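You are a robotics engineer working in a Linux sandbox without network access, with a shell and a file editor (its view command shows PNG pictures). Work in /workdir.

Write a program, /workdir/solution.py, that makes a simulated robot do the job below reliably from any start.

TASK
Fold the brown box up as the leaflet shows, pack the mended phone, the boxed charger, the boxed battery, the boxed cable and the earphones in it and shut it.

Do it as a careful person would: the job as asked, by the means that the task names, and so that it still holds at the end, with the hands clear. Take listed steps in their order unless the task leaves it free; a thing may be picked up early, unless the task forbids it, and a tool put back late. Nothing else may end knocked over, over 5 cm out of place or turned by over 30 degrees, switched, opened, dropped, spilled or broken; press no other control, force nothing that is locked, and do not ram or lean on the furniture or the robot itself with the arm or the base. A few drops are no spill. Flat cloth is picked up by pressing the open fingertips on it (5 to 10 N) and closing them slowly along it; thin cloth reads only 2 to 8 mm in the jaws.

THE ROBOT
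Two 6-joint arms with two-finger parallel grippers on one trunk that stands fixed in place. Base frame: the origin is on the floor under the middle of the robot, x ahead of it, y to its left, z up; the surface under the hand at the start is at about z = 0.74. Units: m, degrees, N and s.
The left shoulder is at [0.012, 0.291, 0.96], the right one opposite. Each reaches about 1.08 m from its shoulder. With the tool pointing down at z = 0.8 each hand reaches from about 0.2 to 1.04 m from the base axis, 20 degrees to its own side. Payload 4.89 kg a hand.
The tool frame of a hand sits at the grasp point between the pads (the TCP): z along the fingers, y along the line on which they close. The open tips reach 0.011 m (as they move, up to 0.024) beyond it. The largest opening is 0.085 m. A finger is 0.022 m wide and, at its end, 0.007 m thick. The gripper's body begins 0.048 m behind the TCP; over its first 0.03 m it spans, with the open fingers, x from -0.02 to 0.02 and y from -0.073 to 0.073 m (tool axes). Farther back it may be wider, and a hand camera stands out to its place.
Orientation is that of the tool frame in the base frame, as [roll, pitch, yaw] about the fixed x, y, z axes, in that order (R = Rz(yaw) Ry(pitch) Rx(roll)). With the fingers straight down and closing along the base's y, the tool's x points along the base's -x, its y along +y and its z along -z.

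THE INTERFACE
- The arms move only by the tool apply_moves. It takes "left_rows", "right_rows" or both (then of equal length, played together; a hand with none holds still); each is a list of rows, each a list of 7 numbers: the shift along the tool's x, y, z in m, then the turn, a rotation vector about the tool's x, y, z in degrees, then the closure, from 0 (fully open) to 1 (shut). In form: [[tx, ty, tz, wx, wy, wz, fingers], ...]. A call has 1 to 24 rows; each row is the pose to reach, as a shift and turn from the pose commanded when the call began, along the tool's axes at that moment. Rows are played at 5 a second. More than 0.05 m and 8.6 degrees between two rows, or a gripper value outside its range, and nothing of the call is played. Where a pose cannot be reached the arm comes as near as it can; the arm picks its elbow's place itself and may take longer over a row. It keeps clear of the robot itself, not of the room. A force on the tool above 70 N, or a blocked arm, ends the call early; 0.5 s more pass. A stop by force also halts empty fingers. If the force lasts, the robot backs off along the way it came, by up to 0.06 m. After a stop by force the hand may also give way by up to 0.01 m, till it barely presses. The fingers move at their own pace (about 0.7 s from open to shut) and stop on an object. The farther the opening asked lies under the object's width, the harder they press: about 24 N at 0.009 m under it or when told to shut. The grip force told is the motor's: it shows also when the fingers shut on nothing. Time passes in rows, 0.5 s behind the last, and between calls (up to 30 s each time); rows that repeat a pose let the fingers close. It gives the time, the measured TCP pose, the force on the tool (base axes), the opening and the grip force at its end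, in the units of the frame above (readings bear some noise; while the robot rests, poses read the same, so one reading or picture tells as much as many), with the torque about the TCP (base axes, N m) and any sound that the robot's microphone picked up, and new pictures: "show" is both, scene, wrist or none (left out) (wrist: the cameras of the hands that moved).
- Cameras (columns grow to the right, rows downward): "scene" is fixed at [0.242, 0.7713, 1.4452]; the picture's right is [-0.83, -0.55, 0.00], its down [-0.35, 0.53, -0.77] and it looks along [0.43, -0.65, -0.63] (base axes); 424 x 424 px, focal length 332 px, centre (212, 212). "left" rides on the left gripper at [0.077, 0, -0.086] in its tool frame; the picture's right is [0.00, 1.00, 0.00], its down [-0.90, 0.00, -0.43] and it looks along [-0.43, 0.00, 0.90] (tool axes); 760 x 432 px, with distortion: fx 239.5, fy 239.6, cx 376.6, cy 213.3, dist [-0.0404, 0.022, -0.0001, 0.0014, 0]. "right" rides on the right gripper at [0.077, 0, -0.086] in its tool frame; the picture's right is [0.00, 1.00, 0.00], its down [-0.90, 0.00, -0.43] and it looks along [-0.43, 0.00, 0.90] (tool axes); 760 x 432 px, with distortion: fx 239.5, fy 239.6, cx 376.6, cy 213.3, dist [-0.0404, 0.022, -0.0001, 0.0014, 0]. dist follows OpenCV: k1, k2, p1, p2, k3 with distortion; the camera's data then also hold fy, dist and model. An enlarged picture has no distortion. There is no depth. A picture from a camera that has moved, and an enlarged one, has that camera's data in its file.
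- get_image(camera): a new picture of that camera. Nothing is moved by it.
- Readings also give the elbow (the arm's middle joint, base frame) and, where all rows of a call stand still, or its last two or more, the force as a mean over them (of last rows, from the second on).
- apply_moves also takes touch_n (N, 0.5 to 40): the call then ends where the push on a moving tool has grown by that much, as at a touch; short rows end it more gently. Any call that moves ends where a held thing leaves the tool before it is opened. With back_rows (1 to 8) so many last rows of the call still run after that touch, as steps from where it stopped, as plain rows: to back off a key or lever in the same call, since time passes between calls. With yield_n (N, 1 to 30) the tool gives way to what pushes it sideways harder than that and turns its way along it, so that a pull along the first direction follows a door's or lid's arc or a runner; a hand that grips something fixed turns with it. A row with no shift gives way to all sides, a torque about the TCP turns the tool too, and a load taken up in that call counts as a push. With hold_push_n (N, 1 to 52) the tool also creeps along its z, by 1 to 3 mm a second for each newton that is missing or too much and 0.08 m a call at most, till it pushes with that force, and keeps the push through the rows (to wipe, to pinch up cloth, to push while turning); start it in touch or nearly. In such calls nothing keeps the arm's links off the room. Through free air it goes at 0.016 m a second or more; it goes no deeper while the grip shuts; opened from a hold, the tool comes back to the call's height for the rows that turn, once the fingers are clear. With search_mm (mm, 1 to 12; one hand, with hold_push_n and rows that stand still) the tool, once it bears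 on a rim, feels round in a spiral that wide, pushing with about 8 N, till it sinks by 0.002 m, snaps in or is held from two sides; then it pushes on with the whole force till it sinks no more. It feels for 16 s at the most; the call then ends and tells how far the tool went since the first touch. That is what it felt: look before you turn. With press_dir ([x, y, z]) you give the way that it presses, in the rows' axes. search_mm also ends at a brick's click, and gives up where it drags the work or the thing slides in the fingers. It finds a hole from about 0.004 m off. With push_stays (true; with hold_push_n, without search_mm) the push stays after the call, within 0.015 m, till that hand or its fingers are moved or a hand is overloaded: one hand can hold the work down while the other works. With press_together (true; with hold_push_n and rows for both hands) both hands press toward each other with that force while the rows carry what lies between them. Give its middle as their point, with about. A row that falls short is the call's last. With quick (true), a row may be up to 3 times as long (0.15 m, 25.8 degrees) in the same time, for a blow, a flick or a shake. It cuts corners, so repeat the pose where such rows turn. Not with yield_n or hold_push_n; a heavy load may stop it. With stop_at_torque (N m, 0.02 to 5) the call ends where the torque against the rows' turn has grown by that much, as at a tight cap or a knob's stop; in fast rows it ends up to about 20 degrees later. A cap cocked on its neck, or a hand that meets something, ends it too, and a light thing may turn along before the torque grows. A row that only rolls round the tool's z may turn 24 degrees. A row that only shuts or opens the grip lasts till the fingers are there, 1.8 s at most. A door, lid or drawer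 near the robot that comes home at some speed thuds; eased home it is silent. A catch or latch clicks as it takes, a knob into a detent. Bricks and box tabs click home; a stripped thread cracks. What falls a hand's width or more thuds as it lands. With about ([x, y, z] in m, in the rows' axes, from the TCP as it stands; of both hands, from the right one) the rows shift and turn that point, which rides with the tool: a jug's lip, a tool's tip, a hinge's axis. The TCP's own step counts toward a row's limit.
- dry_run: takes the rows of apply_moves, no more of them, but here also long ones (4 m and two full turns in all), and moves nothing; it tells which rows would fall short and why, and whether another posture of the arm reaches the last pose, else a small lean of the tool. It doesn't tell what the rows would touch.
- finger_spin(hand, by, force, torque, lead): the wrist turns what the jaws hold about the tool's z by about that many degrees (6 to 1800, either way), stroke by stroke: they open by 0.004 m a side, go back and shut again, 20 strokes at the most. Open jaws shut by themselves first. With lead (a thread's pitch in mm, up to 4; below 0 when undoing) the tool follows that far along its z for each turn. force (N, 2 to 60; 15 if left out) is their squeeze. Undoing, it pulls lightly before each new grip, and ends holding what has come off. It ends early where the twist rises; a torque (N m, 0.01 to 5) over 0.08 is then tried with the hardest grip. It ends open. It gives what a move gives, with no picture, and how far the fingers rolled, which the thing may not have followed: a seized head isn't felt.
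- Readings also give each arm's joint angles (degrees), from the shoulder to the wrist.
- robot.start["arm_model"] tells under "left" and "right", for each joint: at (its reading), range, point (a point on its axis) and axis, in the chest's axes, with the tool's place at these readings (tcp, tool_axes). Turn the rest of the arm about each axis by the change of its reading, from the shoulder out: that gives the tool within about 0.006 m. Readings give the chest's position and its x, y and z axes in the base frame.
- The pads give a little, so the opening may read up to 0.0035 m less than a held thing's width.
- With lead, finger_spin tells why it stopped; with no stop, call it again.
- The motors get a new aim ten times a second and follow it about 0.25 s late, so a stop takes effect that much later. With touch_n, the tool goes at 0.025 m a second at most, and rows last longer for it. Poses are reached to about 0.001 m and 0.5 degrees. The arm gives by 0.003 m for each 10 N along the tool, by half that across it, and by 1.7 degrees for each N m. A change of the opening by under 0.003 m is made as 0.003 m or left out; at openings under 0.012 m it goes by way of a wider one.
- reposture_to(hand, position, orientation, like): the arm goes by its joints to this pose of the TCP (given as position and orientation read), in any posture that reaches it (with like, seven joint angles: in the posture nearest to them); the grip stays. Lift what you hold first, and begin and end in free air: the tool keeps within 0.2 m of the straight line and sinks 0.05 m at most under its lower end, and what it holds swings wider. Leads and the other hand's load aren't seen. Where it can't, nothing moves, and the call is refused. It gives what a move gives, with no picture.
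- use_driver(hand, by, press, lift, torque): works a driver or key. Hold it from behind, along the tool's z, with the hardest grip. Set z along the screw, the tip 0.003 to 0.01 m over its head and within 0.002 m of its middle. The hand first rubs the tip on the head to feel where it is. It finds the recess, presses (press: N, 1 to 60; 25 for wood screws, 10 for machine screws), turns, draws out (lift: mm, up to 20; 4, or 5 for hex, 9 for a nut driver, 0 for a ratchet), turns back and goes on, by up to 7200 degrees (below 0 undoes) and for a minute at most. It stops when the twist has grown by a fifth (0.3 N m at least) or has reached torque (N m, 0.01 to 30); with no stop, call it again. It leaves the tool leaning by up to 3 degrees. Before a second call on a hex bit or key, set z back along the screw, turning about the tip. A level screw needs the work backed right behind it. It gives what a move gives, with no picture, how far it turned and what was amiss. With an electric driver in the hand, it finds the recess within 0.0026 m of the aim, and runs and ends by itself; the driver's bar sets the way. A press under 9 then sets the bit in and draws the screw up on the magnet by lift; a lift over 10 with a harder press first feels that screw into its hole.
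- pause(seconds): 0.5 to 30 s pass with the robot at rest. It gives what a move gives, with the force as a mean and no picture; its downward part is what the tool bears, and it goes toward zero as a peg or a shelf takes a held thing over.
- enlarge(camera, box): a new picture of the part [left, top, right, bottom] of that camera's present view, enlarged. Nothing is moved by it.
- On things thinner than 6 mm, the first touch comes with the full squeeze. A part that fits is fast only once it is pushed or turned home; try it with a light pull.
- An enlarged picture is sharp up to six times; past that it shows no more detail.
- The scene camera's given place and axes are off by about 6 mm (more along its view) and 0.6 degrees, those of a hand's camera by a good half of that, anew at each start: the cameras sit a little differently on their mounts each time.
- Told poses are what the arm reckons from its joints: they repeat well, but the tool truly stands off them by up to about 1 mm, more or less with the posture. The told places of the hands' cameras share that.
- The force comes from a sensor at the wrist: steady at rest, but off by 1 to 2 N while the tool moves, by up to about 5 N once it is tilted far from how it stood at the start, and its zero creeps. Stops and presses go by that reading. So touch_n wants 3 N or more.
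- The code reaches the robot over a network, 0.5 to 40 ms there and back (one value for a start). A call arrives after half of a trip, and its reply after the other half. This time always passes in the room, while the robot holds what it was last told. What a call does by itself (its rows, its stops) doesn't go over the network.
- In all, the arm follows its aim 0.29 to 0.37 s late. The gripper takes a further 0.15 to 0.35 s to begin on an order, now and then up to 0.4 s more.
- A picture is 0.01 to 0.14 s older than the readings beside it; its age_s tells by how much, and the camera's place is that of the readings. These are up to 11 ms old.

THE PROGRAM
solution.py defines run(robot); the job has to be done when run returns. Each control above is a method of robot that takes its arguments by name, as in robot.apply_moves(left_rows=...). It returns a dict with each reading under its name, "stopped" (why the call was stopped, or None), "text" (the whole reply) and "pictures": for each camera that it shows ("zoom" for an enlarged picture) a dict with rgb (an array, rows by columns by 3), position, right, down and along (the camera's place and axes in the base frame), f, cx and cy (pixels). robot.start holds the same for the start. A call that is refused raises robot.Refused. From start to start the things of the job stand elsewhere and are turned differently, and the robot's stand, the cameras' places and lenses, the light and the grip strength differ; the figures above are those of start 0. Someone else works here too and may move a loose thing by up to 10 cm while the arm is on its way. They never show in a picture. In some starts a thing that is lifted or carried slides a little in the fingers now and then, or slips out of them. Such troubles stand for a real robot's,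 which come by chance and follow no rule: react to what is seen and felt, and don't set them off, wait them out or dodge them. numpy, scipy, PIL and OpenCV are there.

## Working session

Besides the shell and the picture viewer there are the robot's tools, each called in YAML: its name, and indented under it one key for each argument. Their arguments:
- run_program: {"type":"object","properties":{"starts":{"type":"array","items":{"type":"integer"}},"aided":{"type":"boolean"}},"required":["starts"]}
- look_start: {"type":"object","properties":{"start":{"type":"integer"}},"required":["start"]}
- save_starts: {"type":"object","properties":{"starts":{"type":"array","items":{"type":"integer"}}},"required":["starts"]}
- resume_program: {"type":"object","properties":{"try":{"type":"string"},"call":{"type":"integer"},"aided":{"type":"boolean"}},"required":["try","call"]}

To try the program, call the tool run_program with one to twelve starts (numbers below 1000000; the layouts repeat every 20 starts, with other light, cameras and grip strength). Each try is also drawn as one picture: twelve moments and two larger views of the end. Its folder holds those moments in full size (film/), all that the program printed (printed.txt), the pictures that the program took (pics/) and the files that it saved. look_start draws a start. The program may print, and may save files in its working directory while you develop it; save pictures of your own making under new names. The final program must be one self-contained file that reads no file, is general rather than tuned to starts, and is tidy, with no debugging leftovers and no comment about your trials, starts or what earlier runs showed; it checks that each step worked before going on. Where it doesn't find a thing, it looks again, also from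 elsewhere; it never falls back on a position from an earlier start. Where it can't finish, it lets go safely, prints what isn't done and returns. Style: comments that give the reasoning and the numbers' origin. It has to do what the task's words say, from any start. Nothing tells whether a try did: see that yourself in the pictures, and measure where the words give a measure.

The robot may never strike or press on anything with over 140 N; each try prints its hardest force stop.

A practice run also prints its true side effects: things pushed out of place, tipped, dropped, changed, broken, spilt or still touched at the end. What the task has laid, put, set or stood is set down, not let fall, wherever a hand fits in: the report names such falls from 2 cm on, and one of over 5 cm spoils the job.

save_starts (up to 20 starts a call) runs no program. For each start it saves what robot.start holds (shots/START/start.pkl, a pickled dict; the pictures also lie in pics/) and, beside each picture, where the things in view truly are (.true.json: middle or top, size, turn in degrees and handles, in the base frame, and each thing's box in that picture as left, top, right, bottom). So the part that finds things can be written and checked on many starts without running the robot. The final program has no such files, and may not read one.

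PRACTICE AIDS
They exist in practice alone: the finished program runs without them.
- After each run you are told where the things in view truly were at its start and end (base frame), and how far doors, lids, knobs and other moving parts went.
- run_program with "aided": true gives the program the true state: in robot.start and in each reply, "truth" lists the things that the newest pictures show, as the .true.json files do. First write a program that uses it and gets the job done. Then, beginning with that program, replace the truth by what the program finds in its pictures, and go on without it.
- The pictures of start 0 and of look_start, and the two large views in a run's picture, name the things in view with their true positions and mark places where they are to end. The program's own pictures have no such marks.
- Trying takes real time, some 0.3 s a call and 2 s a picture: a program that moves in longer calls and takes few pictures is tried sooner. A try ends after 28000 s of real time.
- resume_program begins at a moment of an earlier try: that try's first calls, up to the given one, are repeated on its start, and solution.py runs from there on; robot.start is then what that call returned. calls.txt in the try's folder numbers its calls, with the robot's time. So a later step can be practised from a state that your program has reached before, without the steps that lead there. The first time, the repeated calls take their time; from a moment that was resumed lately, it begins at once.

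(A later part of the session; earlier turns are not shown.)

View /workdir/pics/final_d.png

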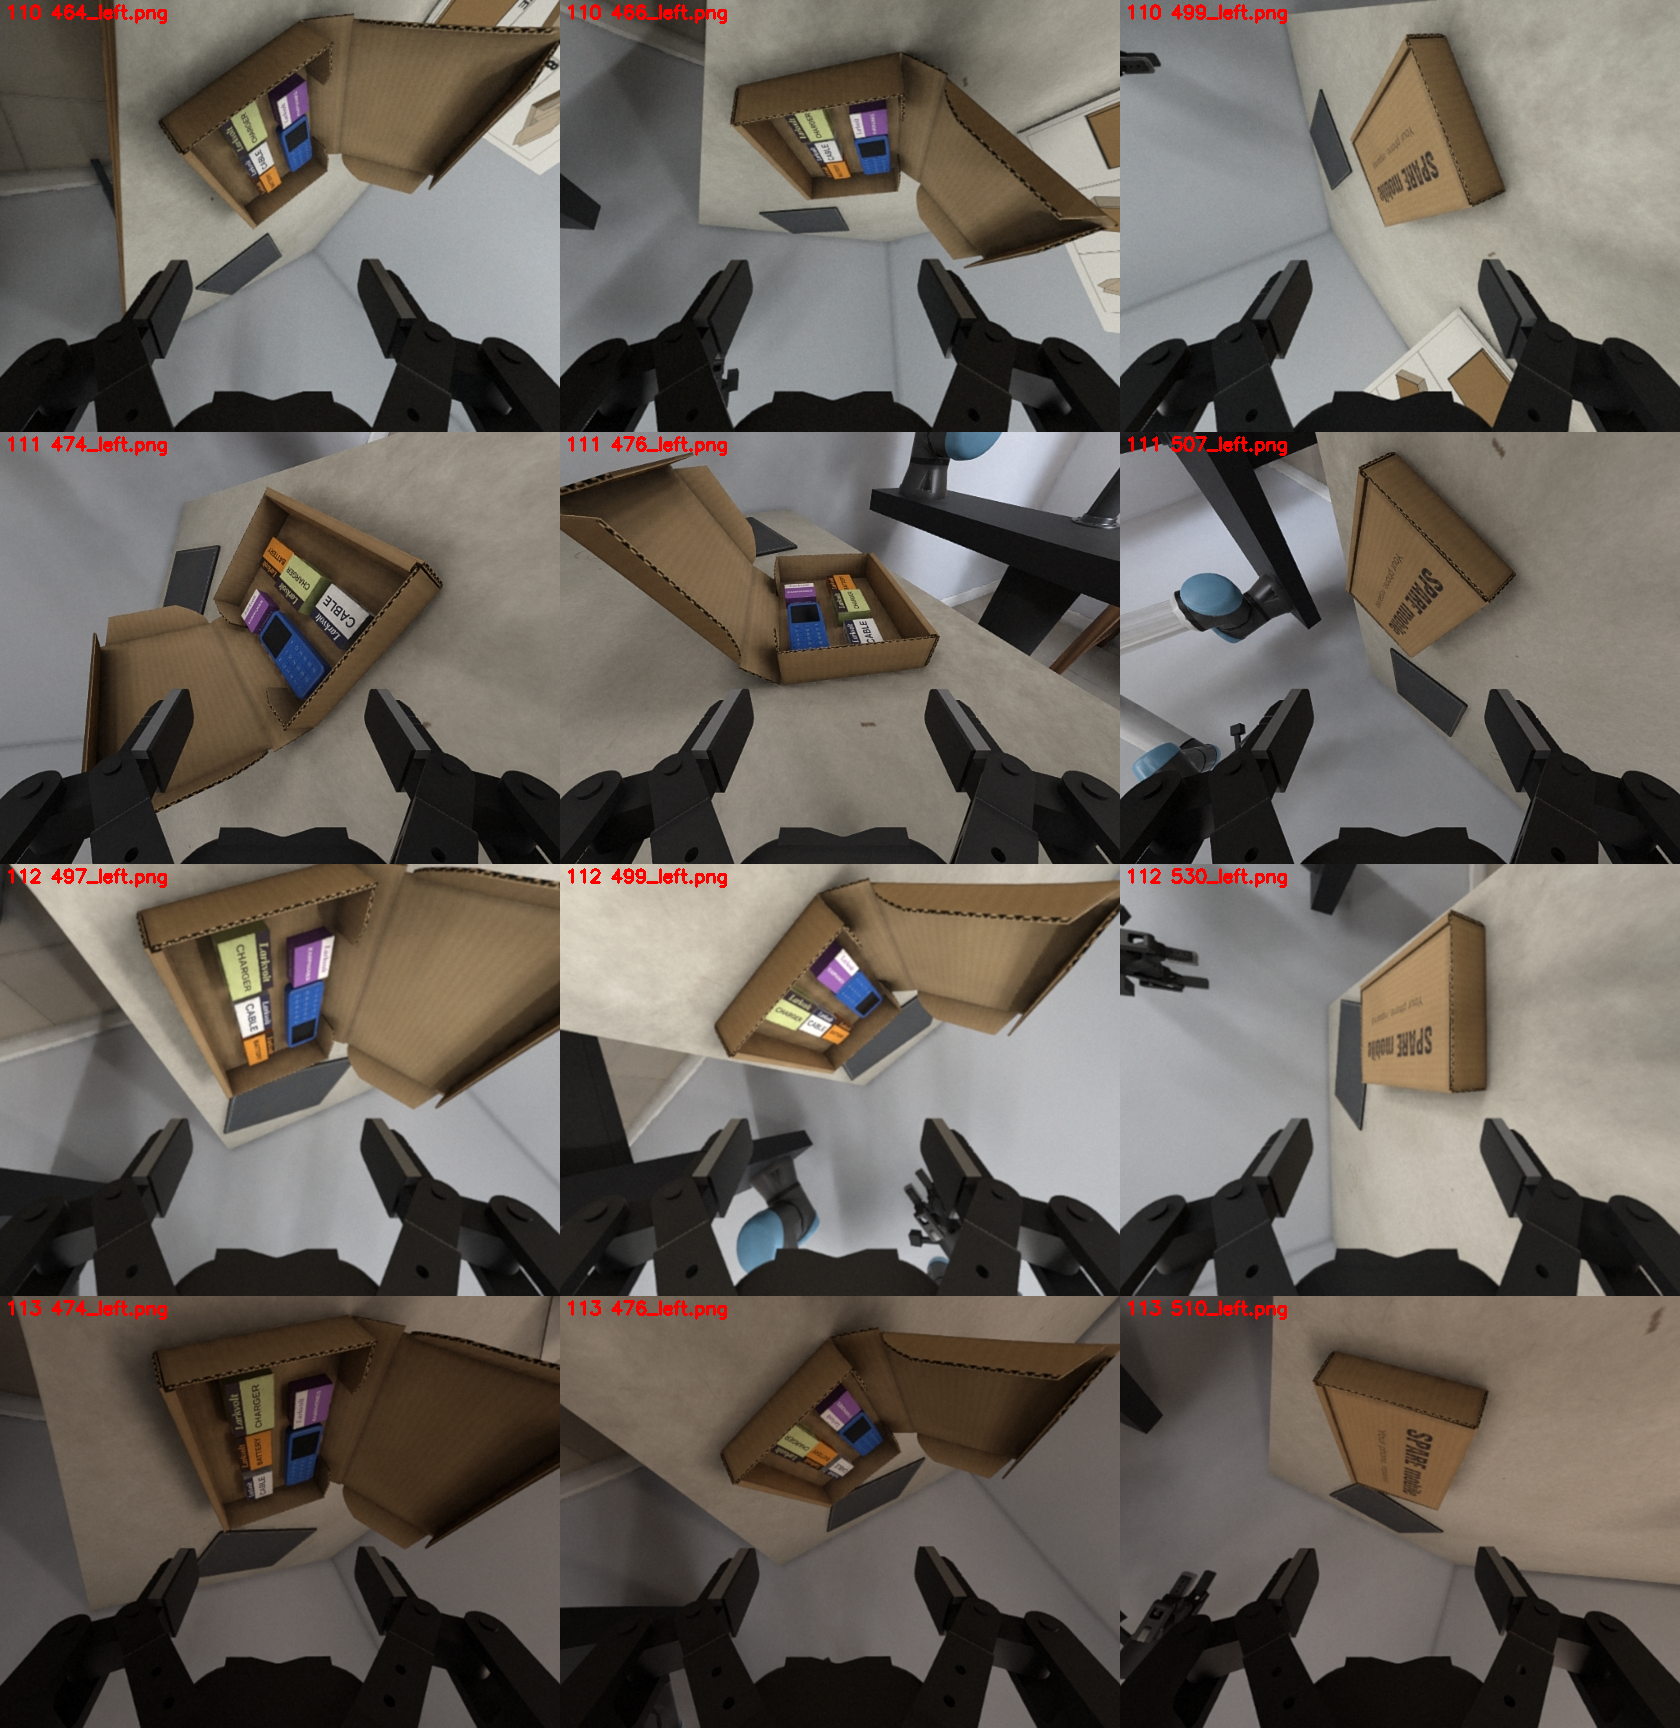

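View /workdir/pics/final_e.png

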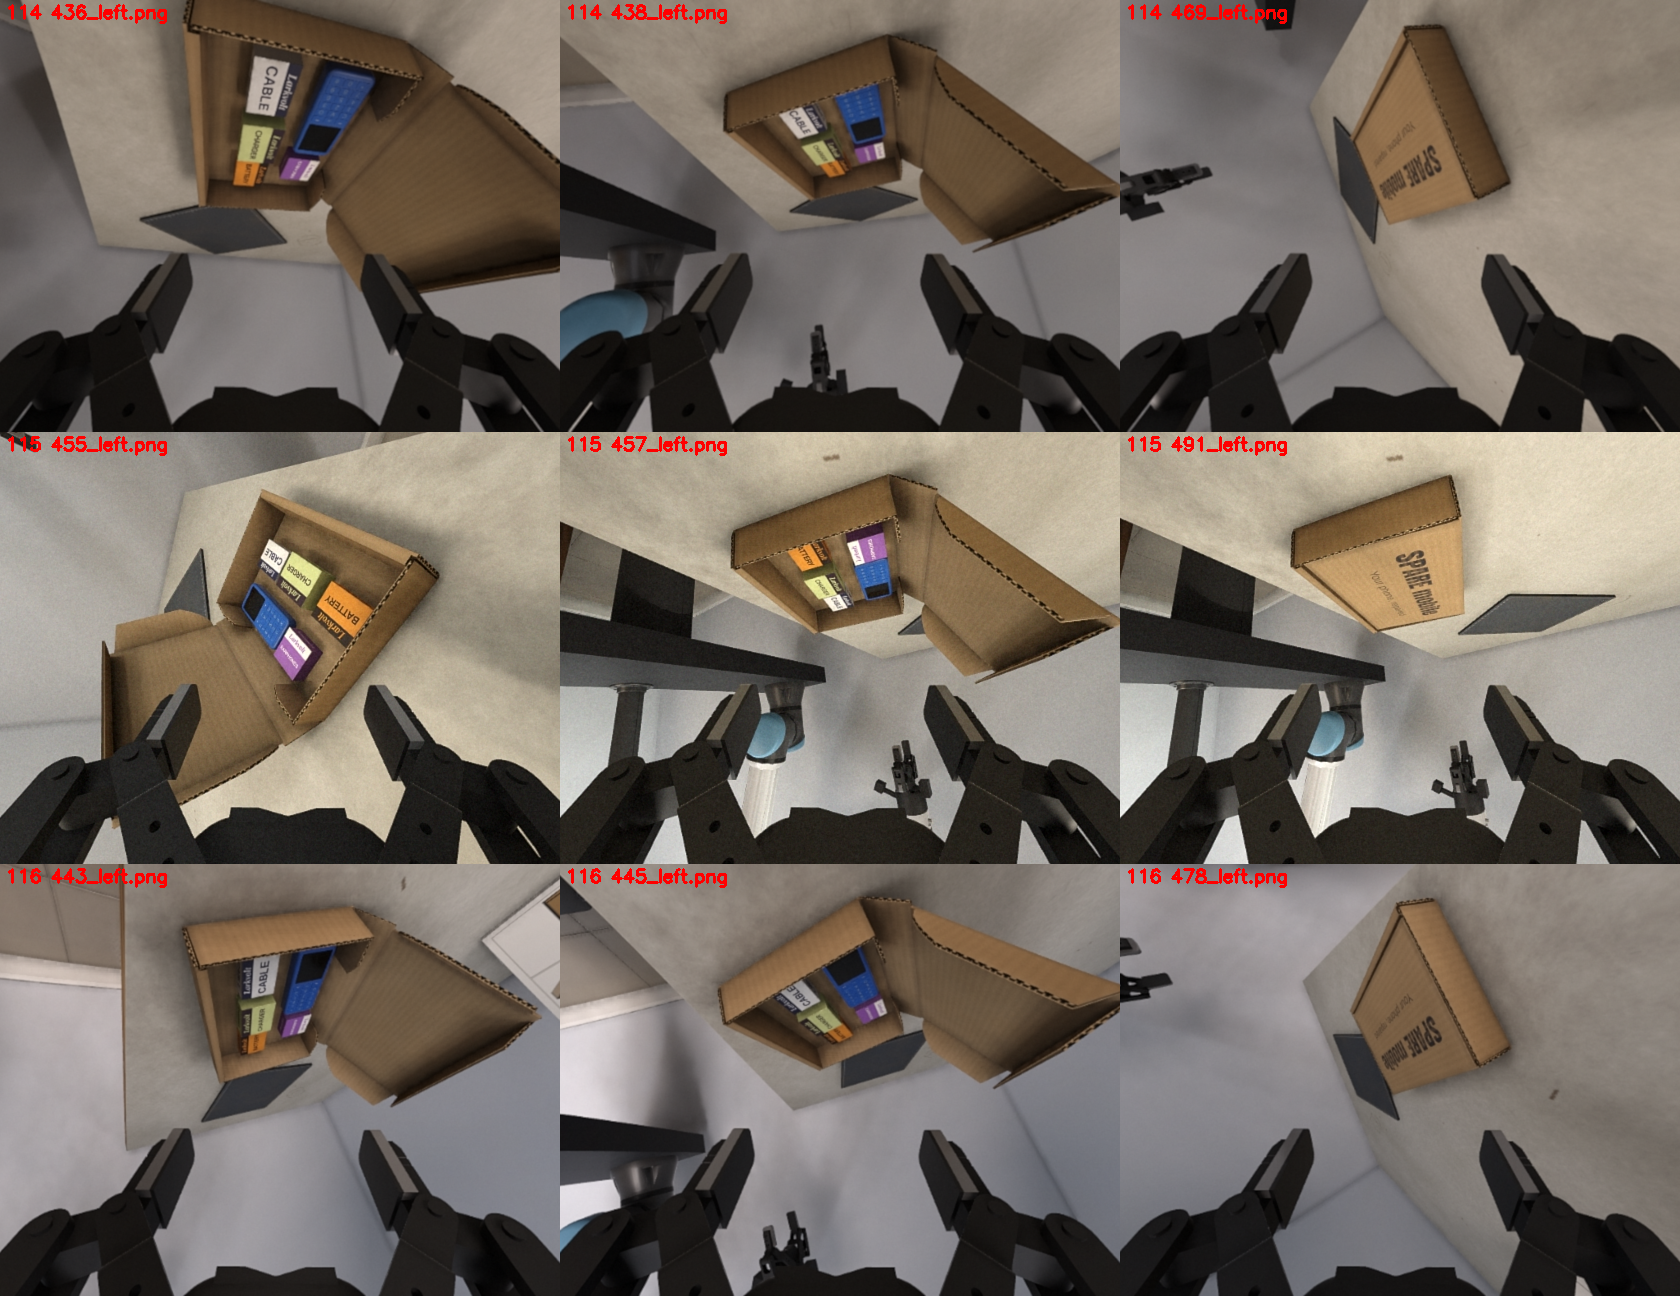

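View /workdir/pics/final_f.png

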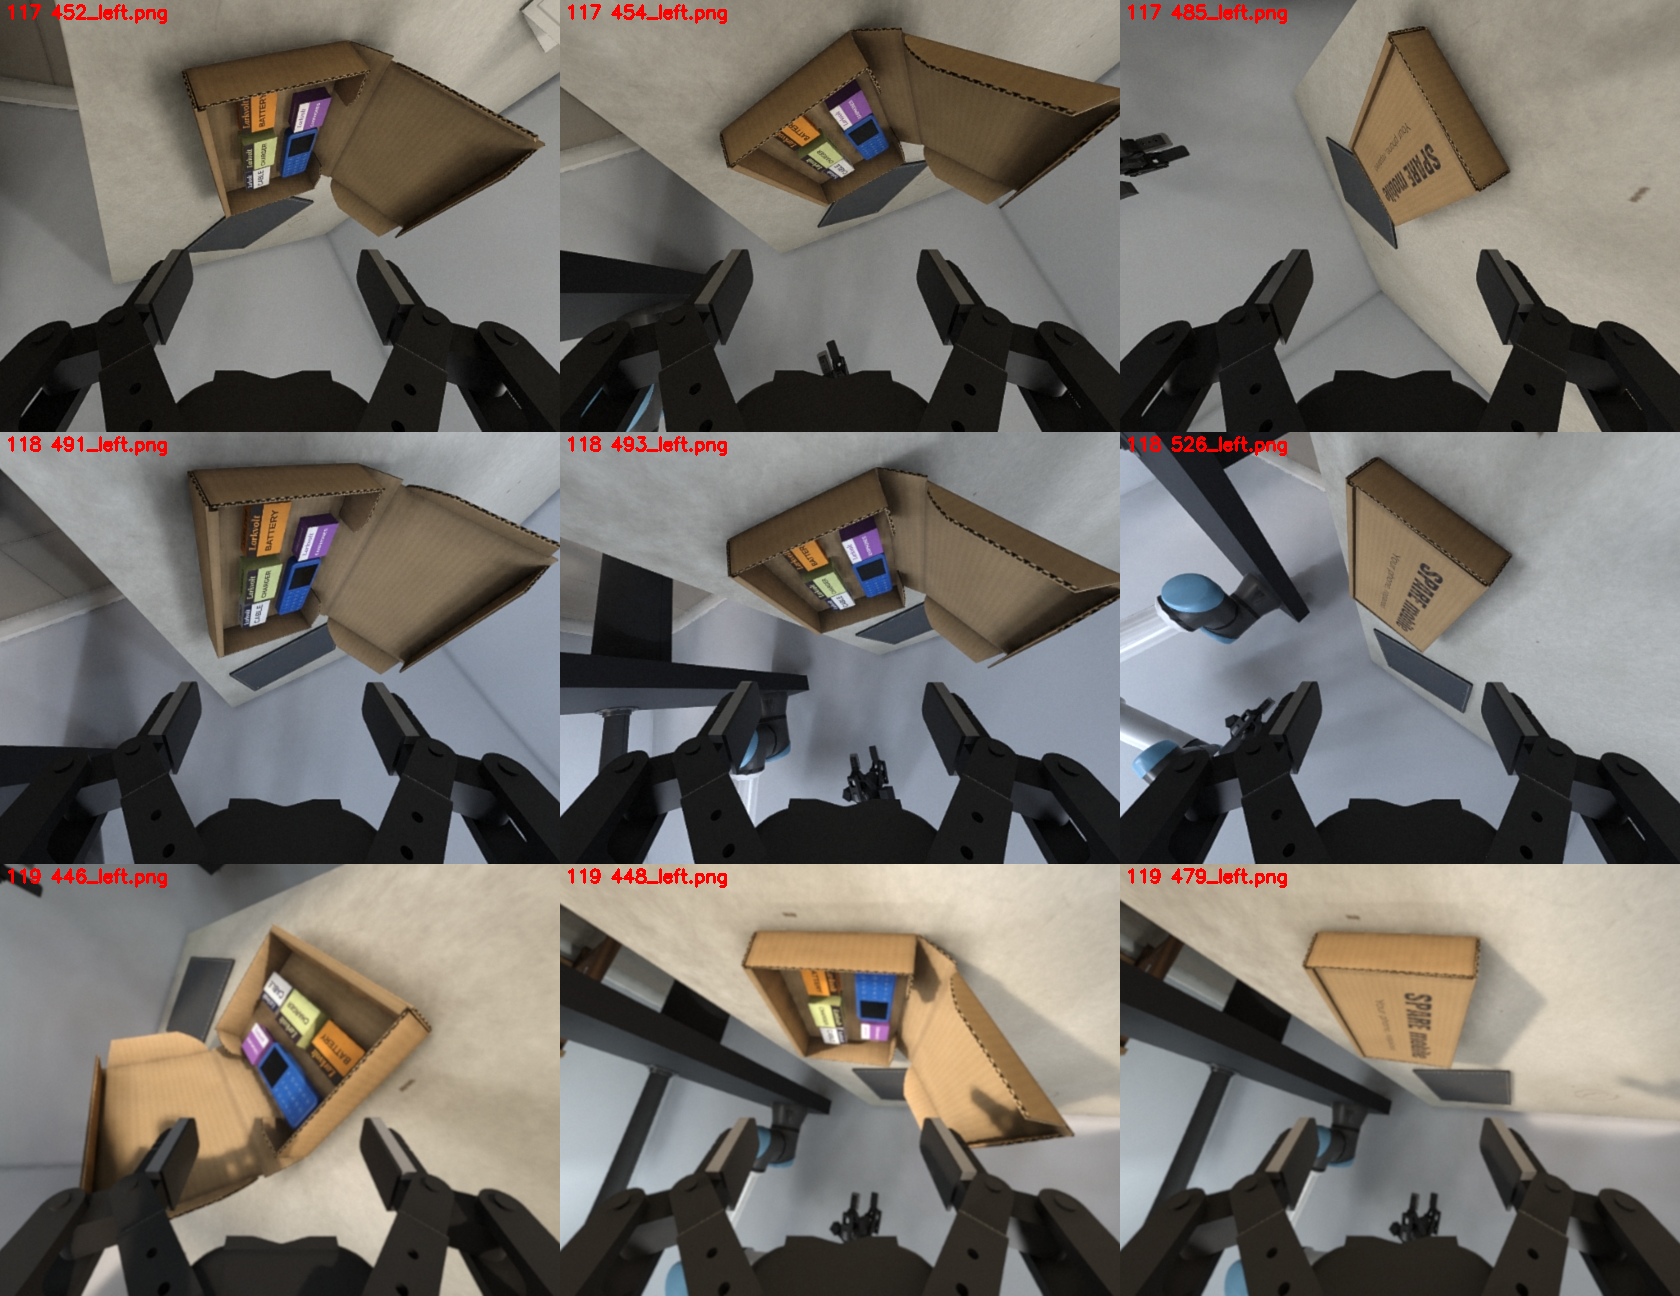

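```bash
cd /workdir; for d in runs/102_start107 runs/103_start113 runs/103_start118; do echo "== $d"; ls $d | tr '\n' ' '; echo; grep -n -i -E "left the tool|thud" $d/calls.txt | cut -c1-260; done; echo; head -3 runs/103_start113/calls.txt | cut -c1-260; echo; grep -n -i -E "truth|open\(|pickle|imwrite|imread|\.save|environ|debug|trial|earlier run|start [0-9]" solution.py | head -20; python3 -m py_compile solution.py && echo compiles; grep -n -E "^(import|from) " solution.py; sed -n 1,40p solution.py
```

```text
== runs/102_start107
calls.txt film film.png pics printed.txt solution.py 
== runs/103_start113
calls.txt film film.png pics printed.txt solution.py 
== runs/103_start118
calls.txt film film.png pics printed.txt solution.py 

1 3.2 s apply_moves
2 4.7 s pause
3 4.7 s get_image

compiles
7:import itertools
8:from collections import defaultdict, namedtuple
9:from contextlib import suppress
11:import cv2
12:import numpy as np
13:from scipy import ndimage
14:from scipy.spatial import cKDTree
15:from scipy.spatial.transform import Rotation
"""Fold the brown box as its leaflet shows, pack the five things in it and shut it.

Lengths in the robot's base frame are in metres. Lengths on the box are in millimetres, in the box's
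own frame: u from the front wall to the back wall, v to the left, z up, origin under the middle of the
base. Angles are in degrees; a crease reads 0 when flat and 90 when folded square.
"""
import itertools
from collections import defaultdict, namedtuple
from contextlib import suppress

import cv2
import numpy as np
from scipy import ndimage
from scipy.spatial import cKDTree
from scipy.spatial.transform import Rotation

X, Y, Z = np.eye(3)
HANDS = ('left', 'right')
OTHER = {'left': 'right', 'right': 'left'}
TABLE = 0.74                        # height of the bench top, from the robot's description
OPEN = 85.0                         # widest opening of the jaws, mm
CAMERA = np.array([0.077, 0, -0.086])   # a hand camera's place, and its right, down and along, in the tool's frame
CAMERA_AXES = np.array([[0, 1, 0], [-0.903, 0, -0.43], [-0.43, 0, 0.903]]).T

Pose = namedtuple('Pose', 'p R w')  # TCP position, tool axes as columns, opening in mm


class Failed(Exception):
    """A step that could not be done."""


class NoRoom(Failed):
    """A step that no hand has room for."""


def unit(v):
    return v / np.linalg.norm(v, axis=-1, keepdims=True)


def turn(axis, degrees):
```

```bash
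cd /workdir; for s in 100 101 102 103 104 105 106 107 108 109; do echo "== $s"; cat runs/102_start$s/printed.txt; done
```

```text
== 100
boxed charger: the fingers did not close on it as they should
The box is folded, packed and shut.
== 101
boxed cable: the fingers did not close on it as they should
The box is folded, packed and shut.
== 102
The box is folded, packed and shut.
== 103
mended phone: the fingers came down on something
The box is folded, packed and shut.
== 104
The box is folded, packed and shut.
== 105
The box is folded, packed and shut.
== 106
The box is folded, packed and shut.
== 107
boxed battery: the left hand was stopped: stopped in row 20 (left hand): the held thing left the tool; the commanded pose is now the measured one
The box is folded, packed and shut.
== 108
The box is folded, packed and shut.
== 109
The box is folded, packed and shut.
```

```bash
cd /workdir; cat > dev/mont_scene.py <<'E'
import sys,glob,os,cv2,numpy as np
rows=[]
for d in sys.argv[2:]:
    fs=sorted(glob.glob(f'runs/{d}/pics/*_scene.png'))[-14:-2]
    ims=[]
    for f in fs:
        im=cv2.imread(f)[100:290,130:320]
        im=cv2.resize(im,(300,300),interpolation=cv2.INTER_CUBIC)
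        cv2.putText(im,f'{d[-3:]} {os.path.basename(f)[:3]}',(5,18),0,0.6,(0,0,255),2)
        ims.append(im)
    rows+= [np.hstack(ims[:6]),np.hstack(ims[6:])]
cv2.imwrite(sys.argv[1],np.vstack(rows))
E
python3 dev/mont_scene.py pics/final_slips.png 103_start113 103_start118; for s in 113 118; do ls runs/103_start$s/pics/*.png | xargs -n1 basename | sed 's/.png//' | tail -75 | tr '\n' ' '; echo; echo; done
```

```text
034_right 037_right 039_scene 047_left 066_left 068_left 082_right 099_right 101_right 122_right 125_right 137_left 157_left 159_left 171_right 188_right 190_right 201_right 224_right 226_right 238_left 254_left 256_left 267_right 281_right 283_right 295_left 310_left 312_left 323_left 338_left 340_left 352_left 355_right 357_right 367_right 369_right 371_right 374_right 382_right 383_scene 388_right 390_right 396_right 398_right 400_right 403_right 414_right 415_scene 420_right 422_right 430_right 431_scene 436_right 438_right 446_right 447_scene 452_right 454_right 462_right 463_scene 468_right 470_right 474_left 476_left 485_left 486_right 487_scene 489_left 490_right 491_scene 498_left 500_left 508_left 510_left 

030_right 034_right 037_right 040_scene 048_left 067_left 069_left 082_right 099_right 102_right 122_right 124_right 136_left 155_left 158_left 170_left 179_left 187_right 204_right 206_right 217_right 239_right 241_right 252_left 266_left 268_left 280_right 294_right 296_right 311_left 317_right 332_right 334_right 346_right 361_right 363_right 377_left 380_right 382_right 390_right 391_scene 396_right 399_right 409_right 410_scene 415_right 417_right 427_left 430_right 432_right 435_right 443_right 444_scene 449_right 453_right 462_right 463_scene 468_right 470_right 478_right 479_scene 484_right 488_left 491_left 493_left 503_left 504_right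 505_scene 507_left 508_right 509_scene 515_left 517_left 524_left 526_left 
Traceback (most recent call last):
  File "/workdir/dev/mont_scene.py", line 12, in <module>
    cv2.imwrite(sys.argv[1],np.vstack(rows))
                            ~~~~~~~~~^^^^^^
ValueError: all the input array dimensions except for the concatenation axis must match exactly, but along dimension 1, the array at index 0 has size 1800 and the array at index 1 has size 300
```

View /workdir/pics/final_slips.png

```text
The path /workdir/pics/final_slips.png does not exist. Please provide a valid path.
```

```bash
cd /workdir; python3 - <<'E'
import cv2,numpy as np
def row(d,names):
    ims=[]
    for n in names:
        im=cv2.resize(cv2.imread(f'runs/{d}/pics/{n}.png'),(570,324))
        cv2.putText(im,f'{d[-3:]} {n}',(5,18),0,0.6,(0,0,255),2); ims.append(im)
    return np.hstack(ims)
cv2.imwrite('pics/final_slips.png',np.vstack([row('103_start113',['357_right','367_right','369_right']),row('103_start113',['371_right','374_right','382_right']),row('103_start118',['417_right','427_left','430_right']),row('103_start118',['432_right','435_right','443_right'])]))
E
```

```text
(no output)
```

View /workdir/pics/final_slips.png

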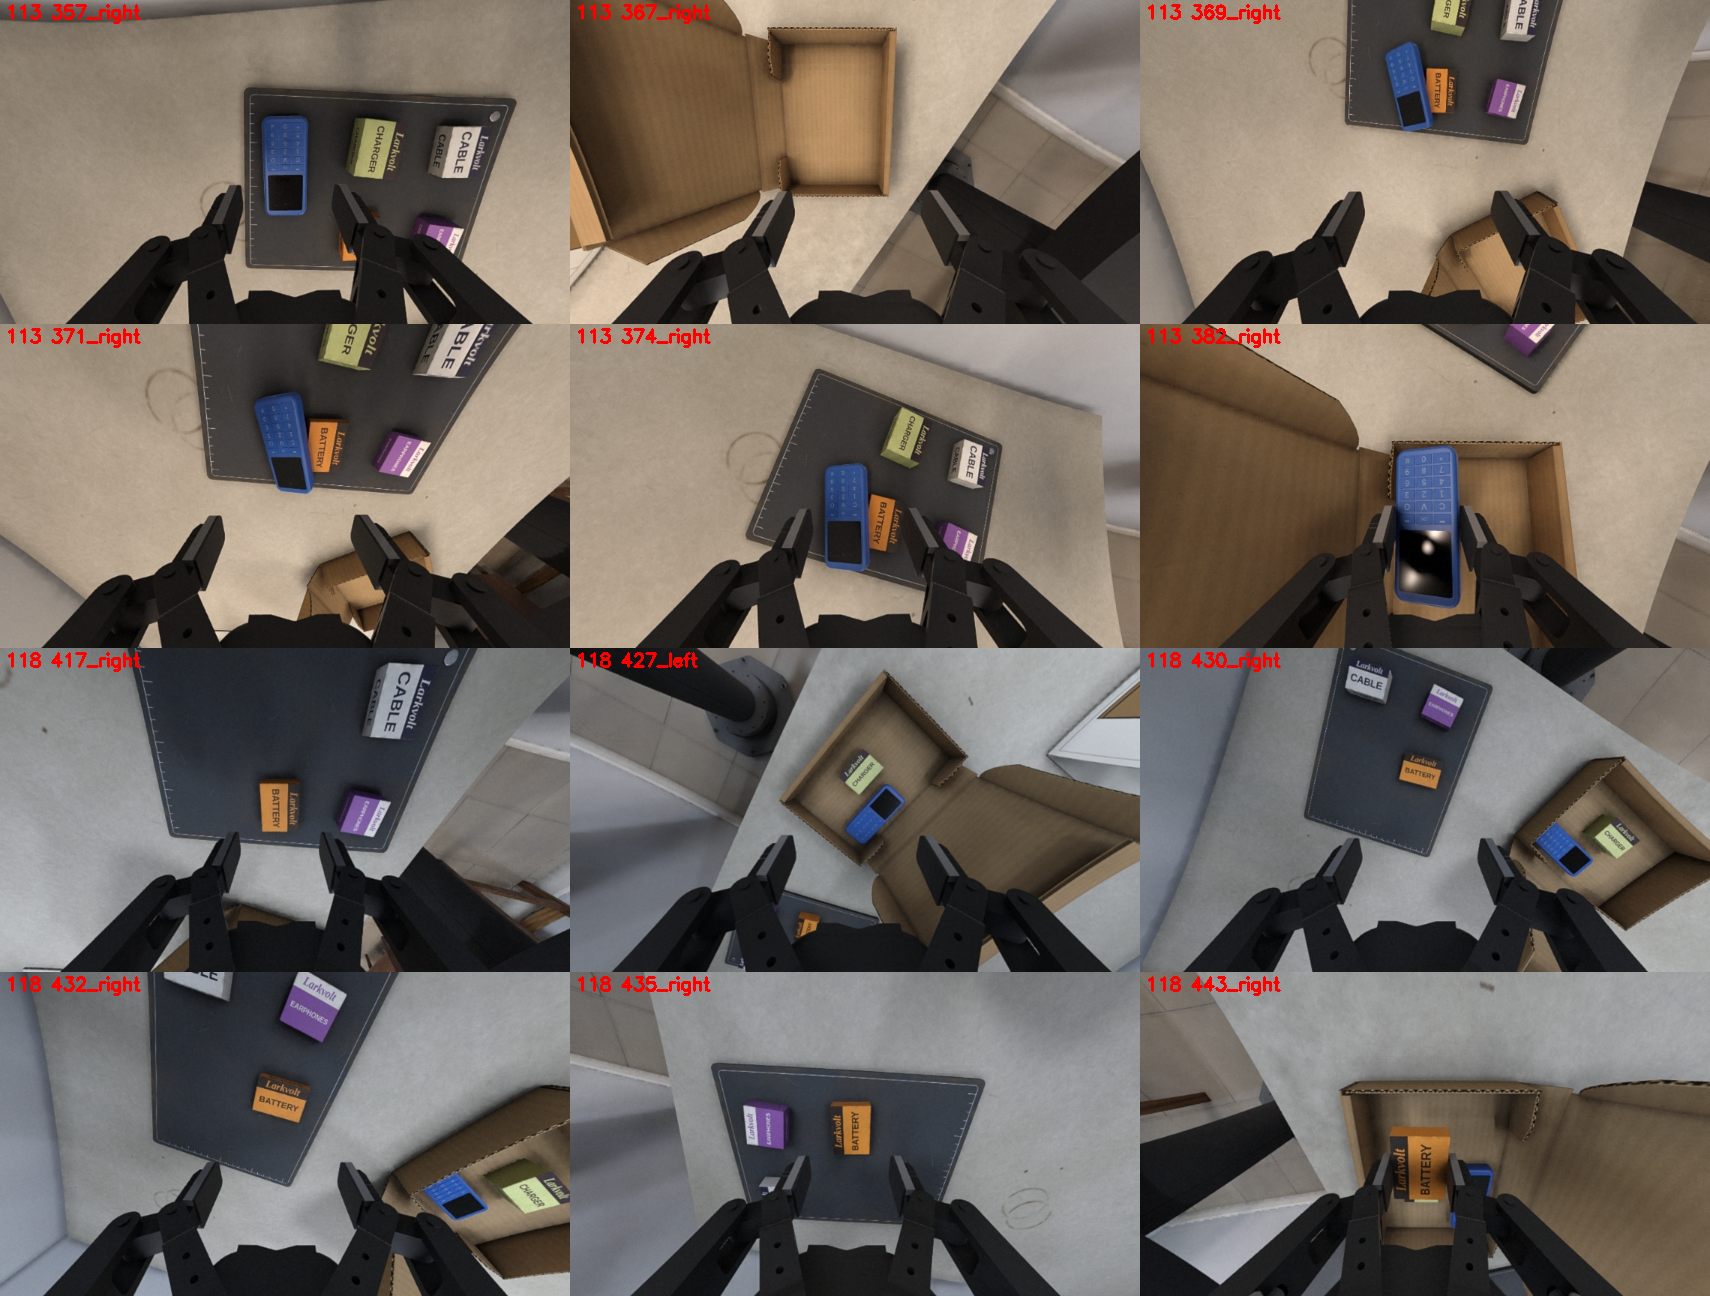

